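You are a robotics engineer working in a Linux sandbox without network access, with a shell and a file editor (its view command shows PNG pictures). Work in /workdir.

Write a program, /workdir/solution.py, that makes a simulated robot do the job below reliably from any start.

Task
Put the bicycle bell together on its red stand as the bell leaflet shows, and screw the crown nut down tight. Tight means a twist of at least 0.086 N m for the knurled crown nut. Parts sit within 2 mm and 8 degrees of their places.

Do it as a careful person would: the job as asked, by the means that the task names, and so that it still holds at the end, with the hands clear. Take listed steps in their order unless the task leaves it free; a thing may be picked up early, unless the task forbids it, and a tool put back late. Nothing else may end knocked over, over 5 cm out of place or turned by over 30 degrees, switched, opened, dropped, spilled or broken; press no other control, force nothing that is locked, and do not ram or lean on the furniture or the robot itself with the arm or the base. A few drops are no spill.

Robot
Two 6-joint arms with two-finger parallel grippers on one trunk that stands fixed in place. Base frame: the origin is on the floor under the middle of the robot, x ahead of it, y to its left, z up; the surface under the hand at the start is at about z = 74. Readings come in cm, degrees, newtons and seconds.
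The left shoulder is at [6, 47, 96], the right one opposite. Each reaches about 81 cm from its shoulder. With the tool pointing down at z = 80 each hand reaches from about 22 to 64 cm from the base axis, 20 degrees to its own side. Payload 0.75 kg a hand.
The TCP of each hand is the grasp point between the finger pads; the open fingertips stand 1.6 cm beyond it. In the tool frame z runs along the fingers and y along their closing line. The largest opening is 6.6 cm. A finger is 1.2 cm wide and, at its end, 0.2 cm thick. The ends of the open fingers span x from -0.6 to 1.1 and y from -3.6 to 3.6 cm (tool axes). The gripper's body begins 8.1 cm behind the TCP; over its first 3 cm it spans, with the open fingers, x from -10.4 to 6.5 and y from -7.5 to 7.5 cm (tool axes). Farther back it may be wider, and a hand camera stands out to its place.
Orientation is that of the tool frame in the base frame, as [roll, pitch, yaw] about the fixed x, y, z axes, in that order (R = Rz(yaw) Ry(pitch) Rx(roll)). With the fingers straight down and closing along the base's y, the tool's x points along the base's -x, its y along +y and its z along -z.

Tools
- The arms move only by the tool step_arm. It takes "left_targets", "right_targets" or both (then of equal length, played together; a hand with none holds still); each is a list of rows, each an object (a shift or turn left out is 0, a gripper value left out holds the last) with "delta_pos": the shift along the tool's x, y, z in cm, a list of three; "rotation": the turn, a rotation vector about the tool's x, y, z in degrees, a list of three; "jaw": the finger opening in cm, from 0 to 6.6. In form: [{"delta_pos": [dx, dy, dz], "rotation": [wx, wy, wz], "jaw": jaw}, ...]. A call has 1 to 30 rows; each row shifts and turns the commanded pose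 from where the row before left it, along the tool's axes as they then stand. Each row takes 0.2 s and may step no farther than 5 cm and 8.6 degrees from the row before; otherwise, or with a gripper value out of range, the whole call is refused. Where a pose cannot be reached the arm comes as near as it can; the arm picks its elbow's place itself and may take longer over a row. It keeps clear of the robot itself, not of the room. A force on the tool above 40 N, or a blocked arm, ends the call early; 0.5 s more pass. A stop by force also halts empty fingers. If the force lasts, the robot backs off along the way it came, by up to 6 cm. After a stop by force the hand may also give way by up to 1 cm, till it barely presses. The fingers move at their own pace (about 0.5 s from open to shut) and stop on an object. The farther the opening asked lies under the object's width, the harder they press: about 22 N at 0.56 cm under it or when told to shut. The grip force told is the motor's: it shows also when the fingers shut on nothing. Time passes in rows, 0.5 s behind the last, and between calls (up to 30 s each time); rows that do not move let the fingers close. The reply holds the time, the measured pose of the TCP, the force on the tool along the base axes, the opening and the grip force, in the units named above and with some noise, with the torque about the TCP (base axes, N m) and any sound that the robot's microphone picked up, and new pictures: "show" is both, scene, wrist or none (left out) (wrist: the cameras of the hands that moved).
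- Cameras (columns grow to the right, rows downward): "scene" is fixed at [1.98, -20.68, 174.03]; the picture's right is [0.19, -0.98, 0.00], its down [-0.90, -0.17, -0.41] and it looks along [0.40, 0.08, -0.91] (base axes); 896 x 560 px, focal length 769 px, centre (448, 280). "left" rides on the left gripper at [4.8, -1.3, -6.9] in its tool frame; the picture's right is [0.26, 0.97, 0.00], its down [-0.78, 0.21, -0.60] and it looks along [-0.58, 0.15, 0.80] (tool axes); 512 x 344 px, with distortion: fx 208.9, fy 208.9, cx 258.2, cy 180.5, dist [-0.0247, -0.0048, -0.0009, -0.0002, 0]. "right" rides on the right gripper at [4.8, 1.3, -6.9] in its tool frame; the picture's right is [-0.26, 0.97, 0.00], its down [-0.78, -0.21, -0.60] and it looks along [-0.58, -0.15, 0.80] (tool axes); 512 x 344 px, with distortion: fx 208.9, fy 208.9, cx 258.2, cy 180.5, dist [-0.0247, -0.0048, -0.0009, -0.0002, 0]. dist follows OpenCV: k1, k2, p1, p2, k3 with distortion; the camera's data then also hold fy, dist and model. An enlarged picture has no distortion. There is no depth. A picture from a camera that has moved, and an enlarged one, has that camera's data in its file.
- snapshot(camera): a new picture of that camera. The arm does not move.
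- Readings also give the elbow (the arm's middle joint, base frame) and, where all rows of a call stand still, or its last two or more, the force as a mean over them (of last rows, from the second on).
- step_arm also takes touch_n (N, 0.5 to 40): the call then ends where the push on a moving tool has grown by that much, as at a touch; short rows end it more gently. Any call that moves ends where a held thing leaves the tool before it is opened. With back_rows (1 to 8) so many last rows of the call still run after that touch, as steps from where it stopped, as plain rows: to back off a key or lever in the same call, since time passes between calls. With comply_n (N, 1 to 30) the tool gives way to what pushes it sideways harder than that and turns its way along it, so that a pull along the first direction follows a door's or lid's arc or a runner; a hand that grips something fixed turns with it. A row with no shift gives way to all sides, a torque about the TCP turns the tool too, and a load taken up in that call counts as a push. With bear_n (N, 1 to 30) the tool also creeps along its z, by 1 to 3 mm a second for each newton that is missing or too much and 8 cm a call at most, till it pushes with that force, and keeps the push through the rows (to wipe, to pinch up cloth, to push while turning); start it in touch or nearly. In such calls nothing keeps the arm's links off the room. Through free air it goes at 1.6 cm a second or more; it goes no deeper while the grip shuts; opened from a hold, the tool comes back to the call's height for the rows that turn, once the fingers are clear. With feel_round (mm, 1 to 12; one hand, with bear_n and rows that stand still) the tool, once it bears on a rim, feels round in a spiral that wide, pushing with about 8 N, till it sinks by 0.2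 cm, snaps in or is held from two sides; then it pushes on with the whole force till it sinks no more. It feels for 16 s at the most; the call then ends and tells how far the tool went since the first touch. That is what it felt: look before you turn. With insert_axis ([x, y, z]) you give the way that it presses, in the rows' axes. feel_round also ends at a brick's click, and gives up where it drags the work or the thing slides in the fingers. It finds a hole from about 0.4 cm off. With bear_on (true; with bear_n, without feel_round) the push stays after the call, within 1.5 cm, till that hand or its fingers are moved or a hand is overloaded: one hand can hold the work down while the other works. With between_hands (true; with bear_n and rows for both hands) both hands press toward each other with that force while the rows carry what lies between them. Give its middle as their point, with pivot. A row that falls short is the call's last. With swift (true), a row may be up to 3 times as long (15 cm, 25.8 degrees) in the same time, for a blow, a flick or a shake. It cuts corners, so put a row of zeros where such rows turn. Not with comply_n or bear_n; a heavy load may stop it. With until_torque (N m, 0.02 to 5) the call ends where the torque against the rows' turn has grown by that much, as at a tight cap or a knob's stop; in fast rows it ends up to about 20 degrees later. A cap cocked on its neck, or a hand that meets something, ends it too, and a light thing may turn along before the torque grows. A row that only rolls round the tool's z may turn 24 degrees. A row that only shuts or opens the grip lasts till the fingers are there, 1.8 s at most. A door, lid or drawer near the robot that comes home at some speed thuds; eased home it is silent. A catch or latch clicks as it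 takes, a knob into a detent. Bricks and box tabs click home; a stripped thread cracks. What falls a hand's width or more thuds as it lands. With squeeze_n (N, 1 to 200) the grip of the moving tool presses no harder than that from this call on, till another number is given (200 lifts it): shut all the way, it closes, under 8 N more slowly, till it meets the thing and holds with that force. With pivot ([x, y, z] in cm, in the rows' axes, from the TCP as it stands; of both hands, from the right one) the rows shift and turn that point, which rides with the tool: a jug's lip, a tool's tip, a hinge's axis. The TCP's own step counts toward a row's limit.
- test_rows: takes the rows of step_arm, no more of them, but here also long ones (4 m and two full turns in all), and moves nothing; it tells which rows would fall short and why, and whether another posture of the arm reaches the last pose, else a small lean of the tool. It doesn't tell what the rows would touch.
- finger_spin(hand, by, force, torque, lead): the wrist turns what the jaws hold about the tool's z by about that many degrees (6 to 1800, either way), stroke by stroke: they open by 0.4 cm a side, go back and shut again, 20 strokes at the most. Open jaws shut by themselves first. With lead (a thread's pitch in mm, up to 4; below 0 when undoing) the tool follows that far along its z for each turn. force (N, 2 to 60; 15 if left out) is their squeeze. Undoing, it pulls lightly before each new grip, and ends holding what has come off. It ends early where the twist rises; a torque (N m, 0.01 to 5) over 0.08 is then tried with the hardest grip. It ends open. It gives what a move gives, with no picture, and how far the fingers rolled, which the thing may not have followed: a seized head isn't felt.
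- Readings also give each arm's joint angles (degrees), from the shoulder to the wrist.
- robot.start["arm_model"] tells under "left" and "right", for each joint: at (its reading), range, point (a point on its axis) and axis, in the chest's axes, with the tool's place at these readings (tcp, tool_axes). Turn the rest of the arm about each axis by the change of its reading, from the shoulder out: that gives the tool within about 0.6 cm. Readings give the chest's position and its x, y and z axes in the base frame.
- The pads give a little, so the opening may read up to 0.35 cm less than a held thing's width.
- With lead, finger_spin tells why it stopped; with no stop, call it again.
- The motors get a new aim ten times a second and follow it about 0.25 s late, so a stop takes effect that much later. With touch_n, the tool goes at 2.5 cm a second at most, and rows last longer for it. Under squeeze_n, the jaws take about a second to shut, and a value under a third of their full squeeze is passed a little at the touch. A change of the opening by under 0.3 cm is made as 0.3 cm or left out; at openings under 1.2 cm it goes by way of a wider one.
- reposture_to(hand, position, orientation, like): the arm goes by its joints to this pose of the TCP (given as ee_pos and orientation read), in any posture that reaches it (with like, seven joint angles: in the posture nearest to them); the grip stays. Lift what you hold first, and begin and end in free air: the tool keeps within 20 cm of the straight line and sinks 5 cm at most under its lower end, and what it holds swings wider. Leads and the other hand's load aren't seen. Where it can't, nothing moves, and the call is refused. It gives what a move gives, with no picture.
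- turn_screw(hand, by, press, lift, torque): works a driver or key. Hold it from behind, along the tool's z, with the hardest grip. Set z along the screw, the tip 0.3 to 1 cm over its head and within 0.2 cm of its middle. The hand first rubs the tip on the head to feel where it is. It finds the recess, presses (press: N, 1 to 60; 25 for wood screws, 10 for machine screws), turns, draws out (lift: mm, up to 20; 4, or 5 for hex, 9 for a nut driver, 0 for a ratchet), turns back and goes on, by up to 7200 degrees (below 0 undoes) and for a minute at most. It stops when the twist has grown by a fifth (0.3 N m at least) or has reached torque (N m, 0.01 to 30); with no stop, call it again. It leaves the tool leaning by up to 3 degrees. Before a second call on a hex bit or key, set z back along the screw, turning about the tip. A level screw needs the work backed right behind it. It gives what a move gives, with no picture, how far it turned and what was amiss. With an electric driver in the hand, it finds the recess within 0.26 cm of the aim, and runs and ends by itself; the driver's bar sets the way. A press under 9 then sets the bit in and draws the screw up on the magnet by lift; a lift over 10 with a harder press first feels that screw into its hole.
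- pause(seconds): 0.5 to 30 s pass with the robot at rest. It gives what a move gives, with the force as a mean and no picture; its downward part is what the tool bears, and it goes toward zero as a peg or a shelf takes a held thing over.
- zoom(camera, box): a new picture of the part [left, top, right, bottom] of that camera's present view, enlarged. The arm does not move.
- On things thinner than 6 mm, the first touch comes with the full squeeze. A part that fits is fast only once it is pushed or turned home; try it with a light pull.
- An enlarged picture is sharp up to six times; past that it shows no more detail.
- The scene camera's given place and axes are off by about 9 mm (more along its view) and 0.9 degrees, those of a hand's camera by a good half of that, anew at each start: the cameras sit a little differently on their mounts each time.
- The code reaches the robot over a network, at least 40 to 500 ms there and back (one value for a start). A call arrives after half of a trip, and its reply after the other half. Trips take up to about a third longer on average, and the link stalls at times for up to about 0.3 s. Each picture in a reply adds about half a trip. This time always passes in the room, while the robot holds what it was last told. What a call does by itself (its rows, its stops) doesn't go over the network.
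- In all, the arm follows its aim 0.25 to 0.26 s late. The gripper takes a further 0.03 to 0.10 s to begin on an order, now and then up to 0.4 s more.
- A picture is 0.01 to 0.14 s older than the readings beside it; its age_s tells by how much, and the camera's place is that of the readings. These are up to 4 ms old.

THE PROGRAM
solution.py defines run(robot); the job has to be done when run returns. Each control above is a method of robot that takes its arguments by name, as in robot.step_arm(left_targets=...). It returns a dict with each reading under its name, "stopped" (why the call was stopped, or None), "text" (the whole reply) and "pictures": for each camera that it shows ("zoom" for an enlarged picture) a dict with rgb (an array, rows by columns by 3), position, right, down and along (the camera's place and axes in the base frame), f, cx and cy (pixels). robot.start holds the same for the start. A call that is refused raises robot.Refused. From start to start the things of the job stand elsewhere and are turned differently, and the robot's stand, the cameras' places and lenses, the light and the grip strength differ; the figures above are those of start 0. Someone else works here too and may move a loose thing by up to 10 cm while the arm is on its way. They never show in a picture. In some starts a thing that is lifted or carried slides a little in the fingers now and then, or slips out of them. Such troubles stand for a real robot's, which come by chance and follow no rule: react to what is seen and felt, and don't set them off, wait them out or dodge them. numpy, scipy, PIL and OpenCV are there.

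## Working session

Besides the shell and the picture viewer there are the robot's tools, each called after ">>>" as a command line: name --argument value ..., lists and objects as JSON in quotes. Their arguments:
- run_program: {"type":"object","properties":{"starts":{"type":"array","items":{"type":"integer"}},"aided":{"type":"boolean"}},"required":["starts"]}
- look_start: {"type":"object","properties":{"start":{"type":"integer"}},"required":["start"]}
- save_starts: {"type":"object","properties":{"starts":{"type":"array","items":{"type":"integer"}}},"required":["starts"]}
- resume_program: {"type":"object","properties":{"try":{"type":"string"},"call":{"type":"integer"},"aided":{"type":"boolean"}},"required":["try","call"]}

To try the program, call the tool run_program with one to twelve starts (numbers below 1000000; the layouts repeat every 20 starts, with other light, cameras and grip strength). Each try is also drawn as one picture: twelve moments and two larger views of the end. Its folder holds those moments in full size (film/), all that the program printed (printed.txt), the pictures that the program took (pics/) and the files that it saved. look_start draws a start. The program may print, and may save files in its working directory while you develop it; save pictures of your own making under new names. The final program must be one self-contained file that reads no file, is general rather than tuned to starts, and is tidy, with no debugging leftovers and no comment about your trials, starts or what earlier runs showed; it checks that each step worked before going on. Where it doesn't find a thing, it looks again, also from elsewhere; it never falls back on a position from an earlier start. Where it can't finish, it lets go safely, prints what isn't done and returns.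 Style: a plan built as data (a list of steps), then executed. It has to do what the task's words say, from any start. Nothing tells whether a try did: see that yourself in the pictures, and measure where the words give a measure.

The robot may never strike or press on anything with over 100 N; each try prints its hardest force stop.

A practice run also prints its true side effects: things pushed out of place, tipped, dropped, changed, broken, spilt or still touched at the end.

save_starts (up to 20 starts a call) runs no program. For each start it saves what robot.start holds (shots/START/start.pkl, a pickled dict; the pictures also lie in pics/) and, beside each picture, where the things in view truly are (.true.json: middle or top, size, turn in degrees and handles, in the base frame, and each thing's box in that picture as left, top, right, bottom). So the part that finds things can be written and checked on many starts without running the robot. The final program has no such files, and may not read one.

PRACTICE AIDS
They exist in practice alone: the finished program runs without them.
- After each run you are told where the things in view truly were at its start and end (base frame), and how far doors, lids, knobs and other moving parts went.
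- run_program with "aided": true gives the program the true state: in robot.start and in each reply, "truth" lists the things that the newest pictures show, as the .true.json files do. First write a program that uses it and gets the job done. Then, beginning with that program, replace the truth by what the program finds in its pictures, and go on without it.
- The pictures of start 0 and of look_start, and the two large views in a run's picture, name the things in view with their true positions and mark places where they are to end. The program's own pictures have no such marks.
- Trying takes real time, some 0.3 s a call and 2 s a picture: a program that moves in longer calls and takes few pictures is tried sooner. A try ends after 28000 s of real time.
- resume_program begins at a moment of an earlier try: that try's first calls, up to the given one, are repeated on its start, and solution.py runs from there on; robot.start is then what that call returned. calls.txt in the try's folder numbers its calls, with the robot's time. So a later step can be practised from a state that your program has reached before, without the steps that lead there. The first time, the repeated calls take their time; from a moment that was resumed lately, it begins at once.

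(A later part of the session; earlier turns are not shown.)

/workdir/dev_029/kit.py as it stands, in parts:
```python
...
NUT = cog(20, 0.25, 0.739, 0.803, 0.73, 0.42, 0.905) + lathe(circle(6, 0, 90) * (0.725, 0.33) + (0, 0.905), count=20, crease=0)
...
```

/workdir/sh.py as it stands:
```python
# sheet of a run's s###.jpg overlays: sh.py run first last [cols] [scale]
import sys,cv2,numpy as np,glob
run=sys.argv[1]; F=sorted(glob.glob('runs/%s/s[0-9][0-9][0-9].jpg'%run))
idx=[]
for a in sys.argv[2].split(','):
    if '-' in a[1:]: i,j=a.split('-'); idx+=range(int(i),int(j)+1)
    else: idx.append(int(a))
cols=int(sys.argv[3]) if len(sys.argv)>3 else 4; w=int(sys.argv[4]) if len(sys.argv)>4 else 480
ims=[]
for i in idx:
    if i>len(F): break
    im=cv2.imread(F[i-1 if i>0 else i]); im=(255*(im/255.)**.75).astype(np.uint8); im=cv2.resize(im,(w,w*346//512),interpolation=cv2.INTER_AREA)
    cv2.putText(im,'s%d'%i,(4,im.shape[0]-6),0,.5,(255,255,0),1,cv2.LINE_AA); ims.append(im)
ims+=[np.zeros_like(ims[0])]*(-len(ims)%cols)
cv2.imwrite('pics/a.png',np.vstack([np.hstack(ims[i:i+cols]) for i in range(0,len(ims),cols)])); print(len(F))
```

```bash
cd /workdir && cat > nutlog.sh <<'EOF'
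#!/bin/bash
sed -n '/## step 13/,$p' runs/$1/log.txt | grep -e NUT -e hard -e 'spun False' -e SLID -e SETB -e 'crown nut' -e dome | sed 's/  */ /g; s/truth //; s/knurled crown //; s/chrome //; s/ tilt 0//; s/\.000//' | awk '{sub(/^\[[0-9]+ [0-9]+\] /,""); if($1=="NUT") printf "\n"; printf "%s | ", $0}' | cut -c1-220; echo
EOF
chmod +x nutlog.sh; ./nutlog.sh 029_start300 | tail -6; ./nutlog.sh 029_start312; ./nutlog.sh 029_start314; python3 - <<'EOF'
import glob,cv2
F=sorted(glob.glob('/workdir/runs/029_start300/s[0-9]*.jpg')); print(len(F))
EOF
grep -c -e 'look ' -e 'held ' -e 'drift ' <(sed -n '/== dome/,$p' runs/029_start300/log.txt)
```

```text
NUT [-0.021 -0.032 8.982] | dome [-0.1 -0.1 7.8] yaw 5 tilt 1 | nut [-0.1 -0.1 9.6] yaw 119 | 
NUT [-0.011 -0.02 8.923] | dome [-0.1 -0.1 7.8] yaw 5 tilt 1 | nut [-0.1 -0.1 9.6] yaw -169 | 
NUT [ 0.021 -0.026 8.885] | dome [-0.1 -0.1 7.8] yaw 5 tilt 1 | nut [-0.1 -0.1 9.5] yaw -108 | spun False 0.004 1.480 [-0.077 -0.141 -0.074] | STAND SLID | 
NUT [ 0.16 -0.047 8.902] | dome [-0.1 -0.1 7.8] yaw 4 tilt 1 | nut [-0.1 -0.2 9.5] yaw -148 | hard [0.096 0.112 0.103 0.12 0.14 0.18 ] 1.460 32.800 | 
NUT [-0.006 -0.014 8.858] | dome [-0.2 -0.1 7.8] yaw 4 tilt 1 | nut [-0.1 -0.2 9.5] yaw -157 | hard [0.173 0.123 0.147 0.209 0.116 0.126] 1.480 33.200 | 


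NUT [0.018 0.005 9.423] | dome [-0.1 0. 7.8] yaw -94 tilt 1 | nut [-0.1 0. 10. ] yaw 19 | 
NUT [0.031 0.069 9.352] | dome [-0.1 0. 7.8] yaw -94 tilt 1 | nut [-0.1 0. 9.9] yaw 81 | 
NUT [ 0.021 -0.018 9.249] | dome [-0.1 0. 7.8] yaw -94 tilt 1 | nut [-0.1 0. 9.9] yaw 141 | 
NUT [ 0.014 -0.017 9.253] | dome [-0.1 0.1 7.8] yaw -94 tilt 1 | nut [-0.1 0. 9.8] yaw -158 | 
NUT [ 0.02 -0.017 9.176] | dome [-0.1 0.1 7.8] yaw -94 tilt 1 | nut [-0.1 0. 9.7] yaw -97 | 
NUT [ 0.023 -0.013 9.094] | dome [-0.1 0.1 7.8] yaw -94 tilt 1 | nut [-0.1 0.1 9.7] yaw -38 | 
NUT [0.007 0.009 8.968] | dome [-0.1 0.1 7.8] yaw -94 tilt 1 | nut [-0.1 0.1 9.6] yaw 22 | 
NUT [ 0.018 -0.017 8.922] | dome [-0.1 0.1 7.8] yaw -94 tilt 1 | nut [-0.1 0.1 9.5] yaw 92 | 
NUT [-0.003 0.025 8.924] | dome [-0.1 0.1 7.8] yaw -95 tilt 1 | nut [-0.1 0.1 9.5] yaw -11 | hard [0.107 0.055 0.015 0.056 0.046 0.117] 1.470 20 | 
NUT [ 0.029 -0.016 8.906] | dome [-0.1 0.1 7.8] yaw -95 tilt 1 | nut [-0.1 0.1 9.5] yaw -13 | spun False 0.050 1.500 [0.037 0.087 0.026] | 
NUT [-0.025 0.038 8.878] | dome [-0.1 0.1 7.8] yaw -95 tilt 1 | nut [-0.1 0.1 9.5] yaw -13 | hard [0.09 0.088 0.053 0.074 0.067 0.074] 1.490 19.900 | 
NUT [-0.018 0.023 8.9 ] | dome [-0.1 0.1 7.8] yaw -95 tilt 1 | nut [-0.1 0.1 9.5] yaw -14 | hard [0.142 0.111 0.042 0.042 0.043 0.093] 1.470 20.100 | 
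NUT [-0.001 0.019 8.886] | dome [-0.1 0.1 7.8] yaw -95 tilt 1 | nut [-0.1 0.1 9.5] yaw -16 | spun False 0.038 1.500 [ 0.108 0.098 -0.077] | 
NUT [-0.025 0.016 8.89 ] | dome [-0.1 0.1 7.8] yaw -95 tilt 1 | nut [-0.1 0.1 9.5] yaw -16 | hard [0.127 0.118 0.047 0.106 0.024 0.096] 1.470 19.900 | 
NUT [-0.05 -0.053 8.884] | dome [-0.1 0.1 7.8] yaw -95 tilt 1 | nut [-0.1 0.1 9.5] yaw -17 | hard [0.139 0.148 0.098 0.039 0.085 0.053] 1.490 19.900 | 
NUT [-0.016 0.03 8.898] | dome [-0.1 0.1 7.8] yaw -95 tilt 1 | nut [-0.1 0.1 9.5] yaw -19 | hard [0.155 0.124 0.107 0.084 0.047 0.037] 1.490 20.100 | 
NUT [-0.02 0.022 8.884] | dome [-0.1 0.1 7.8] yaw -95 tilt 1 | nut [-0.1 0.1 9.5] yaw -20 | hard [0.168 0.13 0.112 0.064 0.095 0.057] 1.490 20.700 | 
NUT [-0.003 0.023 8.911] | dome [-0.1 0.1 7.8] yaw -95 tilt 1 | nut [-0.1 0.1 9.5] yaw -22 | hard [0.138 0.123 0.113 0.14 0.084 0.041] 1.490 20 | 
NUT [-0.007 0.019 8.918] | dome [-0.1 0.1 7.8] yaw -95 tilt 1 | nut [-0.1 0.1 9.5] yaw -24 | hard [0.149 0.143 0.117 0.097 0.089 0.057] 1.500 20.100 | 
NUT [-0.024 0.028 8.853] | dome [-0.1 0.1 7.8] yaw -96 tilt 1 | nut [-0.1 0.1 9.5] yaw -25 | hard [0.08 0.11 0.11 0.142 0.117 0.071] 1.500 19.600 | 
NUT [-0.046 -0.058 8.882] | dome [-0.1 0.1 7.8] yaw -96 tilt 1 | nut [-0.1 0.1 9.5] yaw -27 | hard [0.077 0.143 0.143 0.14 0.141 0.119] 1.500 19.800 | 
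NUT [-0.023 0.037 8.87 ] | dome [-0.1 0.1 7.8] yaw -96 tilt 1 | nut [-0.1 0.1 9.5] yaw -28 | hard [0.098 0.111 0.1 0.125 0.123 0.147] 1.500 19.700 | 
NUT [-0.026 0.025 8.885] | dome [-0.1 0.1 7.8] yaw -96 tilt 1 | nut [-0.1 0.1 9.5] yaw -30 | hard [0.067 0.109 0.156 0.18 0.14 0.128] 1.500 19.800 | 


NUT [-0.009 -0.048 9.323] | dome [0. 0. 7.8] yaw -179 | nut [ 0. 0. 10.] yaw -90 | 
NUT [-0.001 -0.022 9.281] | dome [0. 0. 7.8] yaw -179 | nut [0. 0. 9.9] yaw -32 | 
NUT [-0.004 -0.033 9.22 ] | dome [0. 0. 7.8] yaw -179 | nut [0. 0. 9.9] yaw 26 | 
NUT [-0.006 -0.025 9.125] | dome [0. 0. 7.8] yaw -179 | nut [0. 0. 9.8] yaw 87 | 
NUT [ 0.021 -0.028 9.057] | dome [0. 0. 7.8] yaw -179 | nut [0. 0. 9.7] yaw 148 | 
NUT [-0.009 -0.029 9.024] | dome [0. 0. 7.8] yaw -179 | nut [0. 0. 9.7] yaw -153 | 
NUT [-0.013 -0.031 8.949] | dome [0. 0. 7.8] yaw -179 | nut [0. 0. 9.6] yaw -88 | 
NUT [-0.016 -0.04 8.886] | dome [ 0. -0.1 7.8] yaw -179 | nut [-0.1 -0.1 9.5] yaw -24 | spun False -0.014 1.490 [-0.036 0.04 0.004] | 
NUT [0.142 0.011 8.983] | dome [-0.1 -0.1 7.8] yaw -179 | nut [-0.1 -0.1 9.5] yaw -91 | hard [0.144 0.106 0.131 0.105 0.117 0.153] 1.450 33.200 | STAND SLID | 
NUT [0.167 0.018 8.942] | dome [-0.1 -0.1 7.8] yaw -180 | nut [-0.1 -0.1 9.5] yaw -100 | hard [0.157 0.178 0.185 0.179 0.165 0.12 ] 1.490 33.500 | 

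161
46
```

```bash
cd /workdir && for s in 300 312 314; do echo "== $s baseline"; grep spun runs/029_start$s/log.txt | awk '{print $5}' | tr '\n' ' ' | cut -c1-700; echo; done; grep -e drift -e SLID runs/029_start314/log.txt | tail -5; python3 sh.py 029_start314 -7,-6,-5,-4,-3,-2 3 560 2>/dev/null || true; ls runs/029_start314/s*.jpg | wc -l
```

```text
== 300 baseline
0.006 0.059 0.008 0.026 0.023 0.042 0.049 0.012 0.054 0.027 0.049 0.008 0.059 0.044 0.062 0.023 0.070 0.055 0.030 0.024 0.001 0.023 0.036 0.009 0.025 -0.002 -0.013 0.022 0.025 0.040 0.005 0.036 0.050 0.013 0.061 0.011 0.070 0.051 0.050 0.036 0.011 0.063 0.049 0.028 0.096 0.015 0.044 -0.002 0.049 0.028 0.060 0.028 0.052 0.066 0.050 0.032 0.043 0.026 0.039 0.073 0.049 0.113 0.088 0.092 0.096 0.020 0.004 

== 312 baseline
0.044 0.016 0.029 0.080 0.062 0.032 0.063 0.055 0.048 0.015 0.018 0.010 0.069 0.063 0.036 0.027 0.025 0.018 0.019 0.034 0.058 -0.004 0.050 0.067 0.018 0.032 0.066 0.042 0.012 0.035 0.038 0.065 0.058 0.035 0.029 0.055 0.044 0.053 0.060 0.050 0.040 0.060 0.030 0.060 0.059 0.030 0.063 0.018 0.033 0.046 0.050 0.054 0.015 0.028 0.077 0.115 0.171 0.104 0.177 0.050 0.121 0.014 0.038 

== 314 baseline
0.065 0.027 -0.017 0.032 0.110 0.051 0.037 0.026 0.024 0.047 0.047 0.027 0.036 0.045 0.019 0.080 0.030 0.002 0.076 0.039 0.034 0.020 0.084 0.064 0.033 0.024 0.016 0.042 -0.021 0.020 0.041 0.068 0.068 0.024 0.057 0.069 0.034 0.027 0.070 0.010 0.036 0.014 0.037 0.100 -0.016 0.035 0.015 0.075 0.034 0.063 0.039 0.060 0.077 0.084 0.055 0.020 0.052 0.088 0.061 0.028 0.016 0.073 0.053 -0.014 

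[2061 152] drift 0.67/0.69 n116 [-0.073 -0.039  0.021 -0.015  0.039  0.003]
[2108 154] drift 0.67/0.66 n116 [-0.077 -0.078 -0.006 -0.072  0.055 -0.038]
[2128 156] drift 0.51/0.61 n154 [-0.221 -0.106 -0.08   0.081 -1.042 -0.056]
[2149 158] drift 0.56/0.66 n163 [-0.227 -0.122 -0.041  0.16  -1.299 -0.104]
[2149 158] STAND SLID
172
172
```

```bash
cd /workdir && ls && wc -l dev/*.py && cat build.sh && cat dev/dbg.py
```

```text
__pycache__
an1.py
an10.py
an11.py
an12.py
an2.py
an3.py
an4.py
an5.py
an6.py
an7.py
an8.py
an9.py
ba0.py
build.sh
cal0.py
crop.py
dev
dev_029
dev_old5
f2.py
fake.py
fing.pkl
fing0.py
fing1.py
m.py
mont.py
nutlog.sh
pics
plot.py
runs
s1.py
s2.py
s3.py
s4.py
s5.py
s6.py
sh.py
shape.py
shots
solution.py
stand.pkl
stand0.py
stand1.py
stand2.pkl
stand2.py
start0
t0.py
t1.py
t2.py
t3.py
t4.py
t5.py
t6.py
tools.py
   334 dev/arm.py
   198 dev/bench.py
    88 dev/cal.py
    27 dev/dbg.py
    23 dev/e1.py
    16 dev/e10.py
    37 dev/e11.py
    18 dev/e12.py
    26 dev/e13.py
    41 dev/e14.py
    27 dev/e15.py
    11 dev/e16.py
    49 dev/e17.py
    30 dev/e18.py
    37 dev/e19.py
    12 dev/e2.py
    17 dev/e20.py
    21 dev/e3.py
    21 dev/e4.py
    16 dev/e5.py
    34 dev/e6.py
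     7 dev/e7.py
    19 dev/e8.py
    19 dev/e9.py
    33 dev/ex.py
   117 dev/find.py
   215 dev/geo.py
   406 dev/job.py
    27 dev/kin.py
    98 dev/kit.py
    54 dev/lib0.py
   100 dev/room.py
   214 dev/vis.py
  2392 total
#!/bin/bash
# usage: build.sh module...   (geo vis dbg are always first)
cd /workdir/dev; cat geo.py vis.py dbg.py $(for m in "$@"; do echo $m.py; done) > ../solution.py; python3 -m py_compile ../solution.py
import pickle, time  #D
np.set_printoptions(precision=3, suppress=True, linewidth=220)  #D
_LOG = {'false': True, 'n': 0, 't': 0.0, 'cpu': time.process_time()}  #D
def note(*a):  #D
    with open('log.txt', 'a') as f: print('[%d %d]' % (_LOG['t'], time.process_time() - _LOG['cpu']), *['%.3f' % x if isinstance(x, float) else np.round(x, 3) if isinstance(x, (list, np.ndarray)) and len(x) and not isinstance(x[0], (str, tuple)) else x for x in a], file=f)  #D
def record(arm, view):  #D
    _LOG['n'] += 1; view.n = _LOG['n']  #D
    with open('views.pkl', 'ab') as f: pickle.dump(dict(n=view.n, png=cv2.imencode('.png', view.rgb)[1], f=view.f, cx=view.centre[0] + .5, cy=view.centre[1] + .5, camera=view.camera, q=view.q, hand=view.hand, jaw=arm.jaw, arm=arm.hand, t=arm.time, tag=_LOG.get('tag', '')), f)  #D
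def trace(arm):  #D
    _LOG['t'] = arm.time  #D
    with open('trace.pkl', 'ab') as f: pickle.dump((arm.hand, arm.time, np.array(arm.aim), arm.q, arm.jaw, arm.reply[arm.hand + '_contact_force'], arm.reply[arm.hand + '_grip_force'], _LOG.get('tag', ''), arm.reply[arm.hand + '_moment']), f)  #D
def show(view, meshes, text='', cover=None):  #D
    im = cv2.resize(view.rgb[:, :, ::-1], None, fx=1.5, fy=1.5, interpolation=cv2.INTER_CUBIC)  #D
    for mesh, col in zip(meshes if isinstance(meshes, list) else [meshes], ((0, 255, 0), (0, 0, 255), (255, 255, 0), (255, 0, 255))):  #D
        for p in (view.project(view.outline(mesh, cover, 5.)[0])[0] + .5) * 1.5 - .5: cv2.circle(im, tuple(np.round(p * 4).astype(int)), 3, col, -1, cv2.LINE_AA, 2)  #D
    cv2.putText(im, '%d t%d %s' % (view.n, _LOG['t'], text), (4, 40), 0, .7, (0, 255, 255), 2, cv2.LINE_AA)  #D
    _LOG['s'] = _LOG.get('s', 0) + 1; cv2.imwrite('s%03d.jpg' % _LOG['s'], im)  #D
def spy(arm, *names):  #D
    if 'truth' not in arm.robot.start: return  #D
    T = arm.robot.snapshot(camera=arm.hand)['truth']  #D
    for t in T + arm.robot.start['truth']:  #D
        if t['name'] == 'bell stand': _LOG.setdefault('S', np.array(t['centre']) * (1, 1, 0) + (0, 0, 74.9))  #D
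    for t in T:  #D
        if any(n.split()[-1] == t['name'].split()[-1] for n in names): note('      truth', t['name'], np.array(t['centre']) - _LOG.get('S', 0), 'yaw', t['yaw'], 'tilt', t['tilt'])  #D
def save(job, number):  #D
    note('## step', number, 'calls', _LOG.get('calls'))  #D
    pickle.dump(({h: {k: v for k, v in a.__dict__.items() if k not in ('robot', 'load', 'chain', 'reply')} | {'chain_': a.chain.__dict__} for h, a in job.arms.items()}, job.arm.hand, {n: (p.pose, p.spot) for n, p in job.parts.items()}, [p.name for p in job.fitted], _LOG.get('S')), open('state%02d.pkl' % number, 'wb'))  #D
```

```bash
cd /workdir && cat dev/geo.py dev/vis.py
```

```text
import numpy as np
import cv2
from numpy.lib.stride_tricks import sliding_window_view
from scipy.optimize import least_squares, lsq_linear
from scipy.spatial import ConvexHull, cKDTree
from scipy.spatial.transform import Rotation

# Lengths are in cm and angles in degrees. A pose is a 4 x 4 matrix.

UP = np.array([0.0, 0.0, 1.0])
RNG = np.random.default_rng(0)


# ---------------------------------------------------------------- poses

def unit(v):
    v = np.asarray(v, float)
    return v / np.maximum(np.linalg.norm(v, axis=-1, keepdims=True), 1e-12)


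def turn(vector):
    return Rotation.from_rotvec(np.array(vector, float), degrees=True).as_matrix()


def turn_vector(matrix):
    return Rotation.from_matrix(matrix).as_rotvec(degrees=True)


def pose(position=(0, 0, 0), axes=np.eye(3)):
    result = np.zeros(np.broadcast_shapes(np.shape(position)[:-1], np.shape(axes)[:-2]) + (4, 4))
    result[..., :3, :3], result[..., :3, 3], result[..., 3, 3] = axes, position, 1
    return result


def about(axis, angle):
    """The pose, or the poses, turned about the x (0), y (1) or z (2) axis."""
    i, j = (axis + 1) % 3, (axis + 2) % 3
    result = pose(np.zeros(np.shape(angle) + (3,)))
    result[..., i, i] = result[..., j, j] = np.cos(np.radians(angle))
    result[..., j, i] = np.sin(np.radians(angle))
    result[..., i, j] = -result[..., j, i]
    return result


def spun(yaw, position=(0, 0, 0)):
    return pose(position) @ about(2, yaw)


def inverse(a):
    return np.linalg.inv(a)


def apply(a, points):
    """Points moved by a pose; a stack of poses gives a stack of results."""
    points = np.asarray(points, float)
    shift = a[..., :3, 3] if a.ndim == 2 or points.ndim == 1 else a[..., None, :3, 3]
    return points @ np.swapaxes(a[..., :3, :3], -1, -2) + shift


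def nudge(step, pivot):
    """The motion that turns by step[3:] about the pivot and then shifts by step[:3]."""
    axes = turn(step[3:])
    return pose(pivot + step[:3] - axes @ pivot, axes)


def gap(a, b, pivot):
    """The step that takes the pose b to the pose a."""
    motion = a @ inverse(b)
    return np.r_[apply(motion, pivot) - pivot, turn_vector(motion[:3, :3])]


def between(start, end, count):
    """Poses on the straight way from one pose to another, without the first."""
    step = gap(end, start, start[:3, 3])
    return np.array([nudge(step * k / count, start[:3, 3]) @ start for k in range(1, count + 1)])


def raised(a, height):
    return pose(UP * height) @ a


def drawn_back(hand, height):
    """A pose of the hand, raised at right angles to its closing line."""
    return pose(height * unit(UP - hand[2, 1] * hand[:3, 1])) @ hand


def slant(a):
    return np.degrees(np.arccos(np.clip(a[..., 2, 2], -1, 1)))


def heading(a):
    return np.degrees(np.arctan2(a[1, 0] - a[0, 1], a[0, 0] + a[1, 1]))


def wrap(angle, period=360):
    return (angle + period / 2) % period - period / 2


# ---------------------------------------------------------------- meshes

class Mesh:
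    """Triangles, and edges as (start, end, normal of one face, normal of the other).

    An edge's weights say how much it counts in a picture as an outline and as a crease."""

    def __init__(self, triangles, edges, weights):
        self.triangles, self.edges, self.weights = triangles, edges, weights

    def __add__(self, other):
        return Mesh(np.concatenate([self.triangles, other.triangles]), np.concatenate([self.edges, other.edges]),
                    np.concatenate([self.weights, other.weights]))

    def at(self, where):
        edges = self.edges @ where[:3, :3].T
        edges[:, :2] += where[:3, 3]
        return Mesh(apply(where, self.triangles), edges, self.weights)

    def weighted(self, factor):
        return Mesh(self.triangles, self.edges, self.weights * factor)

    def over(self, height):
        return Mesh(self.triangles[self.triangles[..., 2].max(1) > height], self.edges, self.weights)

    def cloud(self, spacing):
        """Points spread over the surface."""
        a, b, c = self.triangles.transpose(1, 0, 2)
        area = np.cumsum(np.linalg.norm(np.cross(b - a, c - a), axis=1)) / 2
        count = int(4 * area[-1] / spacing ** 2) + 1
        face = np.searchsorted(area, np.linspace(0, area[-1], count, endpoint=False))
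        share = np.random.default_rng(0).dirichlet([1, 1, 1], count)
        points = np.concatenate([np.einsum('nk,nkd->nd', share, self.triangles[face]), a])
        return points[np.unique(np.round(points / spacing), axis=0, return_index=True)[1]]


def join(meshes):
    return sum(meshes[1:], meshes[0])


def loft(rings, crease=0.6):
    """The skin over a stack of anticlockwise rings of points."""
    a = np.asarray(rings, float)
    b = np.roll(a, -1, axis=1)
    normal = unit(np.cross(b[1:] - a[:-1], a[1:] - b[:-1]))
    edges = np.concatenate([np.stack(group, axis=2).reshape(-1, 4, 3) for group in (
        (a[1:-1], b[1:-1], normal[:-1], normal[1:]), (a[:-1], a[1:], np.roll(normal, 1, axis=1), normal))])
    bend = np.sum(edges[:, 2] * edges[:, 3], axis=1)
    real = (np.linalg.norm(edges[:, 0] - edges[:, 1], axis=1) > 1e-6) & (bend < 0.99999)
    triangles = np.concatenate([np.stack(group, axis=2).reshape(-1, 3, 3) for group in (
        (a[:-1], b[:-1], b[1:]), (a[:-1], b[1:], a[1:]))])
    sides = triangles[:, 1:] - triangles[:, :1]
    solid = np.linalg.norm(np.cross(sides[:, 0], sides[:, 1]), axis=1) > 1e-9
    weights = np.stack([np.ones(len(edges)), crease * (bend < 0.82)], axis=1)
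    return Mesh(triangles[solid], edges[real], weights[real])


def circle(count, start=0.0, end=360.0):
    angle = np.radians(np.linspace(start, end, count, endpoint=end - start < 360))
    return np.stack([np.cos(angle), np.sin(angle)], axis=1)


def lathe(profile, centre=(0, 0), count=24, crease=0.6):
    """A solid of revolution from (radius, z) pairs, which run outward below and inward above."""
    return loft([np.c_[radius * circle(count) + centre, np.full(count, z)] for radius, z in profile], crease)


def tube(inner, outer, bottom, top, centre=(0, 0), count=24):
    return lathe([(inner, bottom), (outer, bottom), (outer, top), (inner, top), (inner, bottom), (outer, bottom)],
                 centre, count)


def bush(inner, outer, top, chamfer=0.035):
    return lathe([(inner, 0), (outer, 0), (outer, top - chamfer), (outer - chamfer, top), (inner + chamfer, top),
                  (inner, top - chamfer), (inner, 0), (outer, 0)], count=32)


def pin(radius, bottom, top, chamfer, centre=(0, 0)):
    return lathe([(0, bottom), (radius, bottom), (radius, top - chamfer), (radius - chamfer, top), (0, top)], centre, 20)


def prism(outline, bottom, top, middle=None):
    """An upright solid whose whole outline can be seen from its middle."""
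    outline = np.asarray(outline, float)
    middle = np.tile(outline.mean(axis=0) if middle is None else middle, (len(outline), 1))
    layers = ((middle, bottom), (outline, bottom), (outline, top), (middle, top))
    return loft([np.c_[ring, np.full(len(ring), z)] for ring, z in layers])


def teeth(angles, pitch, root, tip, foot, crest):
    """The outline of teeth that stand at these angles; foot and crest are their widths as shares of the pitch."""
    angle = np.radians(np.add.outer(angles, pitch / 2 * np.array([-foot, -crest, crest, foot])))
    return (np.stack([np.cos(angle), np.sin(angle)], axis=-1) * np.array([root, tip, tip, root])[:, None]).reshape(-1, 2)


def cog(count, bore, root, tip, foot, crest, height):
    rim = teeth(np.arange(count) * 360 / count, 360 / count, root, tip, foot, crest)
    hole = bore * unit(rim)
    layers = ((hole, 0), (rim, 0), (rim, height), (hole, height), (hole, 0), (rim, 0))
    mesh = loft([np.c_[ring, np.full(len(ring), z)] for ring, z in layers])
    upright = np.abs(mesh.edges[:, 0, 2] - mesh.edges[:, 1, 2]) > 0
    return mesh.weighted(np.where(upright, 0.25, 1)[:, None])


def box(x0, x1, y0, y1, z0, z1):
    return prism([(x0, y0), (x1, y0), (x1, y1), (x0, y1)], z0, z1)


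def soft_box(x0, x1, y0, y1, z0, z1, radius):
    """A box with rounded edges, which show only in its outline."""
    corners = np.repeat([(x1 - radius, y1 - radius), (x0 + radius, y1 - radius),
                         (x0 + radius, y0 + radius), (x1 - radius, y0 + radius)], 3, axis=0)
    outward = np.concatenate([circle(3, start, start + 90) for start in (0, 90, 180, 270)])
    layers = [(corners + outward * radius * c, (z0 + radius if k < 3 else z1 - radius) + radius * s)
              for k, (c, s) in enumerate(np.r_[circle(3, -80, 0), circle(3, 0, 80)])]
    middle = np.tile(corners.mean(axis=0), (12, 1))
    return loft([np.c_[ring, np.full(12, z)] for ring, z in [(middle, z0), *layers, (middle, z1)]], 0)


# ---------------------------------------------------------------- pictures

# How much a picture's pose strays from the arm's readings, as a covariance of steps.
WOBBLE = np.diag([0.03, 0.03, 0.03, 0.1, 0.1, 0.1]) ** 2


def camera_pose(picture):
    left, _, right = np.linalg.svd(np.transpose([picture['right'], picture['down'], picture['along']]))
    return pose(picture['position'], left @ right)


class View:
    """A picture without distortion, and the pose of the camera that took it."""

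    def __init__(self, picture, camera):
        self.rgb, self.camera = picture['rgb'], camera
        self.f, self.centre = picture['f'], np.array([picture['cx'], picture['cy']]) - 0.5
        self.size = np.array(self.rgb.shape[1::-1])
        smooth = cv2.GaussianBlur(self.rgb.astype(np.float32), (0, 0), 1.0)
        self.slopes = [cv2.Sobel(smooth, cv2.CV_32F, dx, 1 - dx, scale=1 / 8) for dx in (1, 0)]

    @property
    def eye(self):
        return self.camera[:3, 3]

    def project(self, points):
        """Pixels and depths."""
        local = apply(inverse(self.camera), points)
        return self.centre + self.f * local[..., :2] / np.maximum(local[..., 2:], 0.1), local[..., 2]

    def rays(self, pixels):
        flat = (np.asarray(pixels, float) - self.centre) / self.f
        return np.concatenate([flat, np.ones_like(flat[..., :1])], axis=-1) @ self.camera[:3, :3].T

    def on_level(self, pixels, z):
        rays = self.rays(pixels)
        return self.eye + rays * (z - self.eye[2]) / rays[..., 2:]

    def inside(self, pixels, margin=3):
        return np.all((pixels >= margin) & (pixels < self.size - 1 - margin), axis=-1)

    def facing(self, mesh):
        """The mesh's triangles that face the camera, as pixels and depths."""
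        t = mesh.triangles
        pixels, depth = self.project(t[np.sum(np.cross(t[:, 1] - t[:, 0], t[:, 2] - t[:, 0]) * (self.eye - t[:, 0]), 1) > 0])
        keep = (depth.min(1) > 0.5) & np.all((pixels.max(1) > 0) & (pixels.min(1) < self.size), axis=1)
        return pixels[keep], depth[keep]

    def hidden(self, points, mesh):
        pixels, depth = self.project(points)
        corners, corner_depth = self.facing(mesh)
        low, high = corners.min(1), corners.max(1)
        u, v = pixels[:, :1], pixels[:, 1:]
        i, j = np.nonzero((u > low[:, 0]) & (u < high[:, 0]) & (v > low[:, 1]) & (v < high[:, 1]))
        spokes = corners[j] - pixels[i, None]
        a, b = np.roll(spokes, -1, axis=1), np.roll(spokes, -2, axis=1)
        share = a[..., 1] * b[..., 0] - a[..., 0] * b[..., 1]
        share /= np.maximum(share.sum(1, keepdims=True), 1e-9)
        covered = (share.min(1) >= 0) & (np.sum(share / corner_depth[j], 1) * (depth[i] - 0.04) > 1)
        return np.isin(np.arange(len(points)), i[covered])

    def mask(self, mesh):
        image = np.zeros(self.rgb.shape[:2], np.uint8)
        for corners in np.round(self.facing(mesh)[0] * 8).astype(np.int32):
            cv2.fillConvexPoly(image, corners, 1, shift=3)
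        return image > 0

    def outline(self, mesh, cover=None, spacing=4.0):
        """Points on the edges that can be seen: points, normals in the picture, weights, edge numbers, shares."""
        start, end, left, right = mesh.edges.transpose(1, 0, 2)
        sight = self.eye - (start + end) / 2
        faces = (np.sum(left * sight, 1) > 0).astype(int) + (np.sum(right * sight, 1) > 0)
        weight = np.where(faces == 1, mesh.weights[:, 0], mesh.weights[:, 1] * (faces == 2))
        (a, depth_a), (b, depth_b) = self.project(start), self.project(end)
        length = np.linalg.norm(b - a, axis=1) * (weight > 0) * (np.minimum(depth_a, depth_b) > 1)
        total = np.cumsum(length)
        marks = np.arange(spacing / 2, total[-1], spacing)
        edge = np.searchsorted(total, marks)
        share = 1 - (total[edge] - marks) / length[edge]
        points = start[edge] + (end - start)[edge] * share[:, None]
        keep = self.inside(self.project(points)[0])
        keep[keep] = ~self.hidden(points[keep], mesh if cover is None else mesh + cover)
        edge = edge[keep]
        return points[keep], unit((b - a)[edge])[:, ::-1] * (1, -1), weight[edge], edge, share[keep]

    def steps(self, points, normals, reach):
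        """Where colour steps lie along each normal, in pixels from the point, and how clear they are (0 to 1)."""
        offsets = np.arange(-reach - 1, reach + 2)
        grid = (self.project(points)[0][:, None] + offsets[:, None] * normals[:, None]).astype(np.float32)
        gx, gy = (cv2.remap(slope, grid, None, cv2.INTER_LINEAR) for slope in self.slopes)
        nx, ny = normals.T[:, :, None, None]
        across, along = np.linalg.norm(gx * nx + gy * ny, axis=2), np.linalg.norm(gy * nx - gx * ny, axis=2)
        before, here, after = across[:, :-2], across[:, 1:-1], across[:, 2:]
        peak = (here >= before) & (here > after)
        clear = np.maximum(here - 1.3 * along[:, 1:-1], 0) ** 2
        fine = np.clip((after - before) / np.maximum(2 * (2 * here - before - after), 1e-6), -0.5, 0.5)
        return offsets[1:-1] + fine, peak * clear / (clear + 25)

    def rates(self, points, normals, pivot):
        """How far each point moves along its normal, in pixels, for each part of a step about the pivot."""
        pixels, depth = self.project(points)
        inward = -np.sum(normals * (pixels - self.centre), 1) / self.f
        push = np.c_[normals, inward] @ self.camera[:3, :3].T * (self.f / depth[:, None])
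        return np.c_[push, np.radians(np.cross(points - pivot, push))]


class Match:
    """Where a mesh fits the pictures, how much of its edge length is found there, and how sure that place is."""

    def __init__(self, where, score=0.0, count=0, information=None):
        self.pose, self.score, self.count, self.information = where, score, count, information


def gather(views, mesh, cover, pivot, reach, spacing):
    """Rates, weights, step offsets and step clearness for all edge points in all views."""
    found = []
    for view in views:
        points, normals, weight = view.outline(mesh, cover(view) if callable(cover) else cover, spacing)[:3]
        if len(points):
            found.append((view.rates(points, normals, pivot), weight, *view.steps(points, normals, reach)))
    return [np.concatenate(column) for column in zip(*found)] if found else None


def search(rates, weight, clear, spread, draws=1200):
    """The step, drawn from the spread, that brings most edge points onto colour steps."""
    reach = clear.shape[1] // 2
    values, vectors = np.linalg.eigh(spread.T @ (rates.T * weight) @ rates @ spread / weight.sum())
    basis, scale = spread @ vectors, np.sqrt(np.maximum(values, 1e-9))
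    rows = np.arange(len(rates)) * clear.shape[1]
    moves = (rates @ basis).T.astype(np.float32)
    best, width = np.zeros((1, len(scale))), max(scale.max() / 3.5, 1.0)
    jitter = np.ones(len(scale))
    while True:
        span = np.arange(-int(2.5 * width), int(2.5 * width) + 1)
        padded = np.pad(clear, ((0, 0), (span[-1], span[-1])))
        table = np.max([padded[:, k:k + clear.shape[1]] * np.exp(-0.5 * (s / width) ** 2) for k, s in enumerate(span)], 0)
        table = ((table - table.mean(1, keepdims=True)) * weight[:, None]).astype(np.float32).ravel()
        trials = np.r_[best, best[RNG.integers(len(best), size=draws)] + RNG.normal(size=(draws, len(scale))) * jitter]
        cells = np.clip(trials.astype(np.float32) @ moves + reach + 0.5, 0, 2 * reach).astype(int) + rows
        merit = table[cells].sum(1) / weight.sum() - 0.002 * np.sum(trials ** 2, 1)
        best = trials[np.argsort(-merit)[:16]]
        if width <= 1.0:
            return basis @ best[0]
        jitter, width = np.minimum(0.6 * width / scale, 0.6), max(width * 0.6, 1.0)


def fit(views, mesh, guess, spread, cover=None, pivot=None, spacing=4.0):
    """Fits a mesh to pictures. The columns of spread are the likely steps about the pivot (one sigma each)."""
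    pivot = guess[:3, 3].copy() if pivot is None else pivot
    spread = np.diag(spread) if np.ndim(spread) == 1 else spread
    spread = spread[:, np.any(spread != 0, axis=0)]
    found = gather(views, mesh.at(guess), cover, pivot, 1, 3 * spacing)
    if found is None:
        return Match(guess)
    reach = int(np.clip(3 * np.sqrt(np.mean(np.sum((found[0] @ spread) ** 2, 1))) + 4, 6, 90))
    rates, weight, _, clear = gather(views, mesh.at(guess), cover, pivot, reach, 1.5 * spacing)
    amount = np.linalg.lstsq(spread, search(rates, weight, clear, spread), rcond=None)[0]
    for width in (2.0, 1.2, 0.9):
        step = spread @ amount
        found = gather(views, mesh.at(nudge(step, pivot) @ guess), cover, pivot + step[:3], 6, spacing)
        if found is None:
            return Match(guess)
        rates, weight, offsets, clear = found
        moves, base = rates @ spread, amount.copy()
        for _ in range(8):
            near = clear * np.exp(-0.5 * ((offsets - (moves @ (amount - base))[:, None]) / width) ** 2)
            total = near.sum(1)
            trust = 0.15 * weight * total / (total + 0.25)
            aim = np.sum(near * offsets, 1) / (total + 1e-9) + moves @ base
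            amount = np.linalg.solve((moves.T * trust) @ moves + np.eye(len(amount)), moves.T @ (trust * aim))
    score = np.sum(weight * near.max(1)) / weight.sum()
    return Match(nudge(spread @ amount, pivot) @ guess, score, weight.sum(), (rates.T * trust) @ rates)


class Belief:
    """A pose and the covariance of steps about its origin."""

    def __init__(self, where, covariance):
        self.pose, self.covariance = where, covariance

    def take(self, match, wobble):
        """Takes in a match that was fitted from this belief, widened by the wobble."""
        origin, wide = self.pose[:3, 3], self.covariance + wobble
        gain = self.covariance @ inverse(wide)
        narrow = inverse(inverse(wide) + match.information)
        self.pose = nudge(gain @ gap(match.pose, self.pose, origin), origin) @ self.pose
        self.covariance = self.covariance - gain @ (wide - narrow) @ gain.T


def best_fit(view, mesh, guess, covariance, enough, tries, **options):
    best, spread = Match(guess), np.linalg.cholesky(covariance)
    for _ in range(tries):
        match = fit([view], mesh, guess, spread, **options)
        if match.score > 0.2 and np.trace(covariance[:3, :3]) > 0.1:
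            match = fit([view], mesh, match.pose, np.array([0.1, 0.1, 0.1, 0.7, 0.7, 0.7]), **options)
        best = max(best, match, key=lambda m: m.score)
        if best.score > enough:
            break
    return best


def refit(view, mesh, guess, usual, unusual, **options):
    """The fit within the usual spread about the guess, unless the unusual one holds a clearly better fit."""
    near = best_fit(view, mesh, guess, usual, 0.55, 2, **options)
    far = best_fit(view, mesh, guess, usual + unusual, near.score + 0.15, 2 if near.score > 0.4 else 6, **options)
    far = best_fit(view, mesh, far.pose, usual, 0, 1, **options)
    _LOG['refit'] = '%.2f/%.2f n%d' % (near.score, far.score, near.count)  #D
    return far if far.score > near.score + 0.04 else near


def sigmas(*values):
    return np.diag(np.square(values))
```

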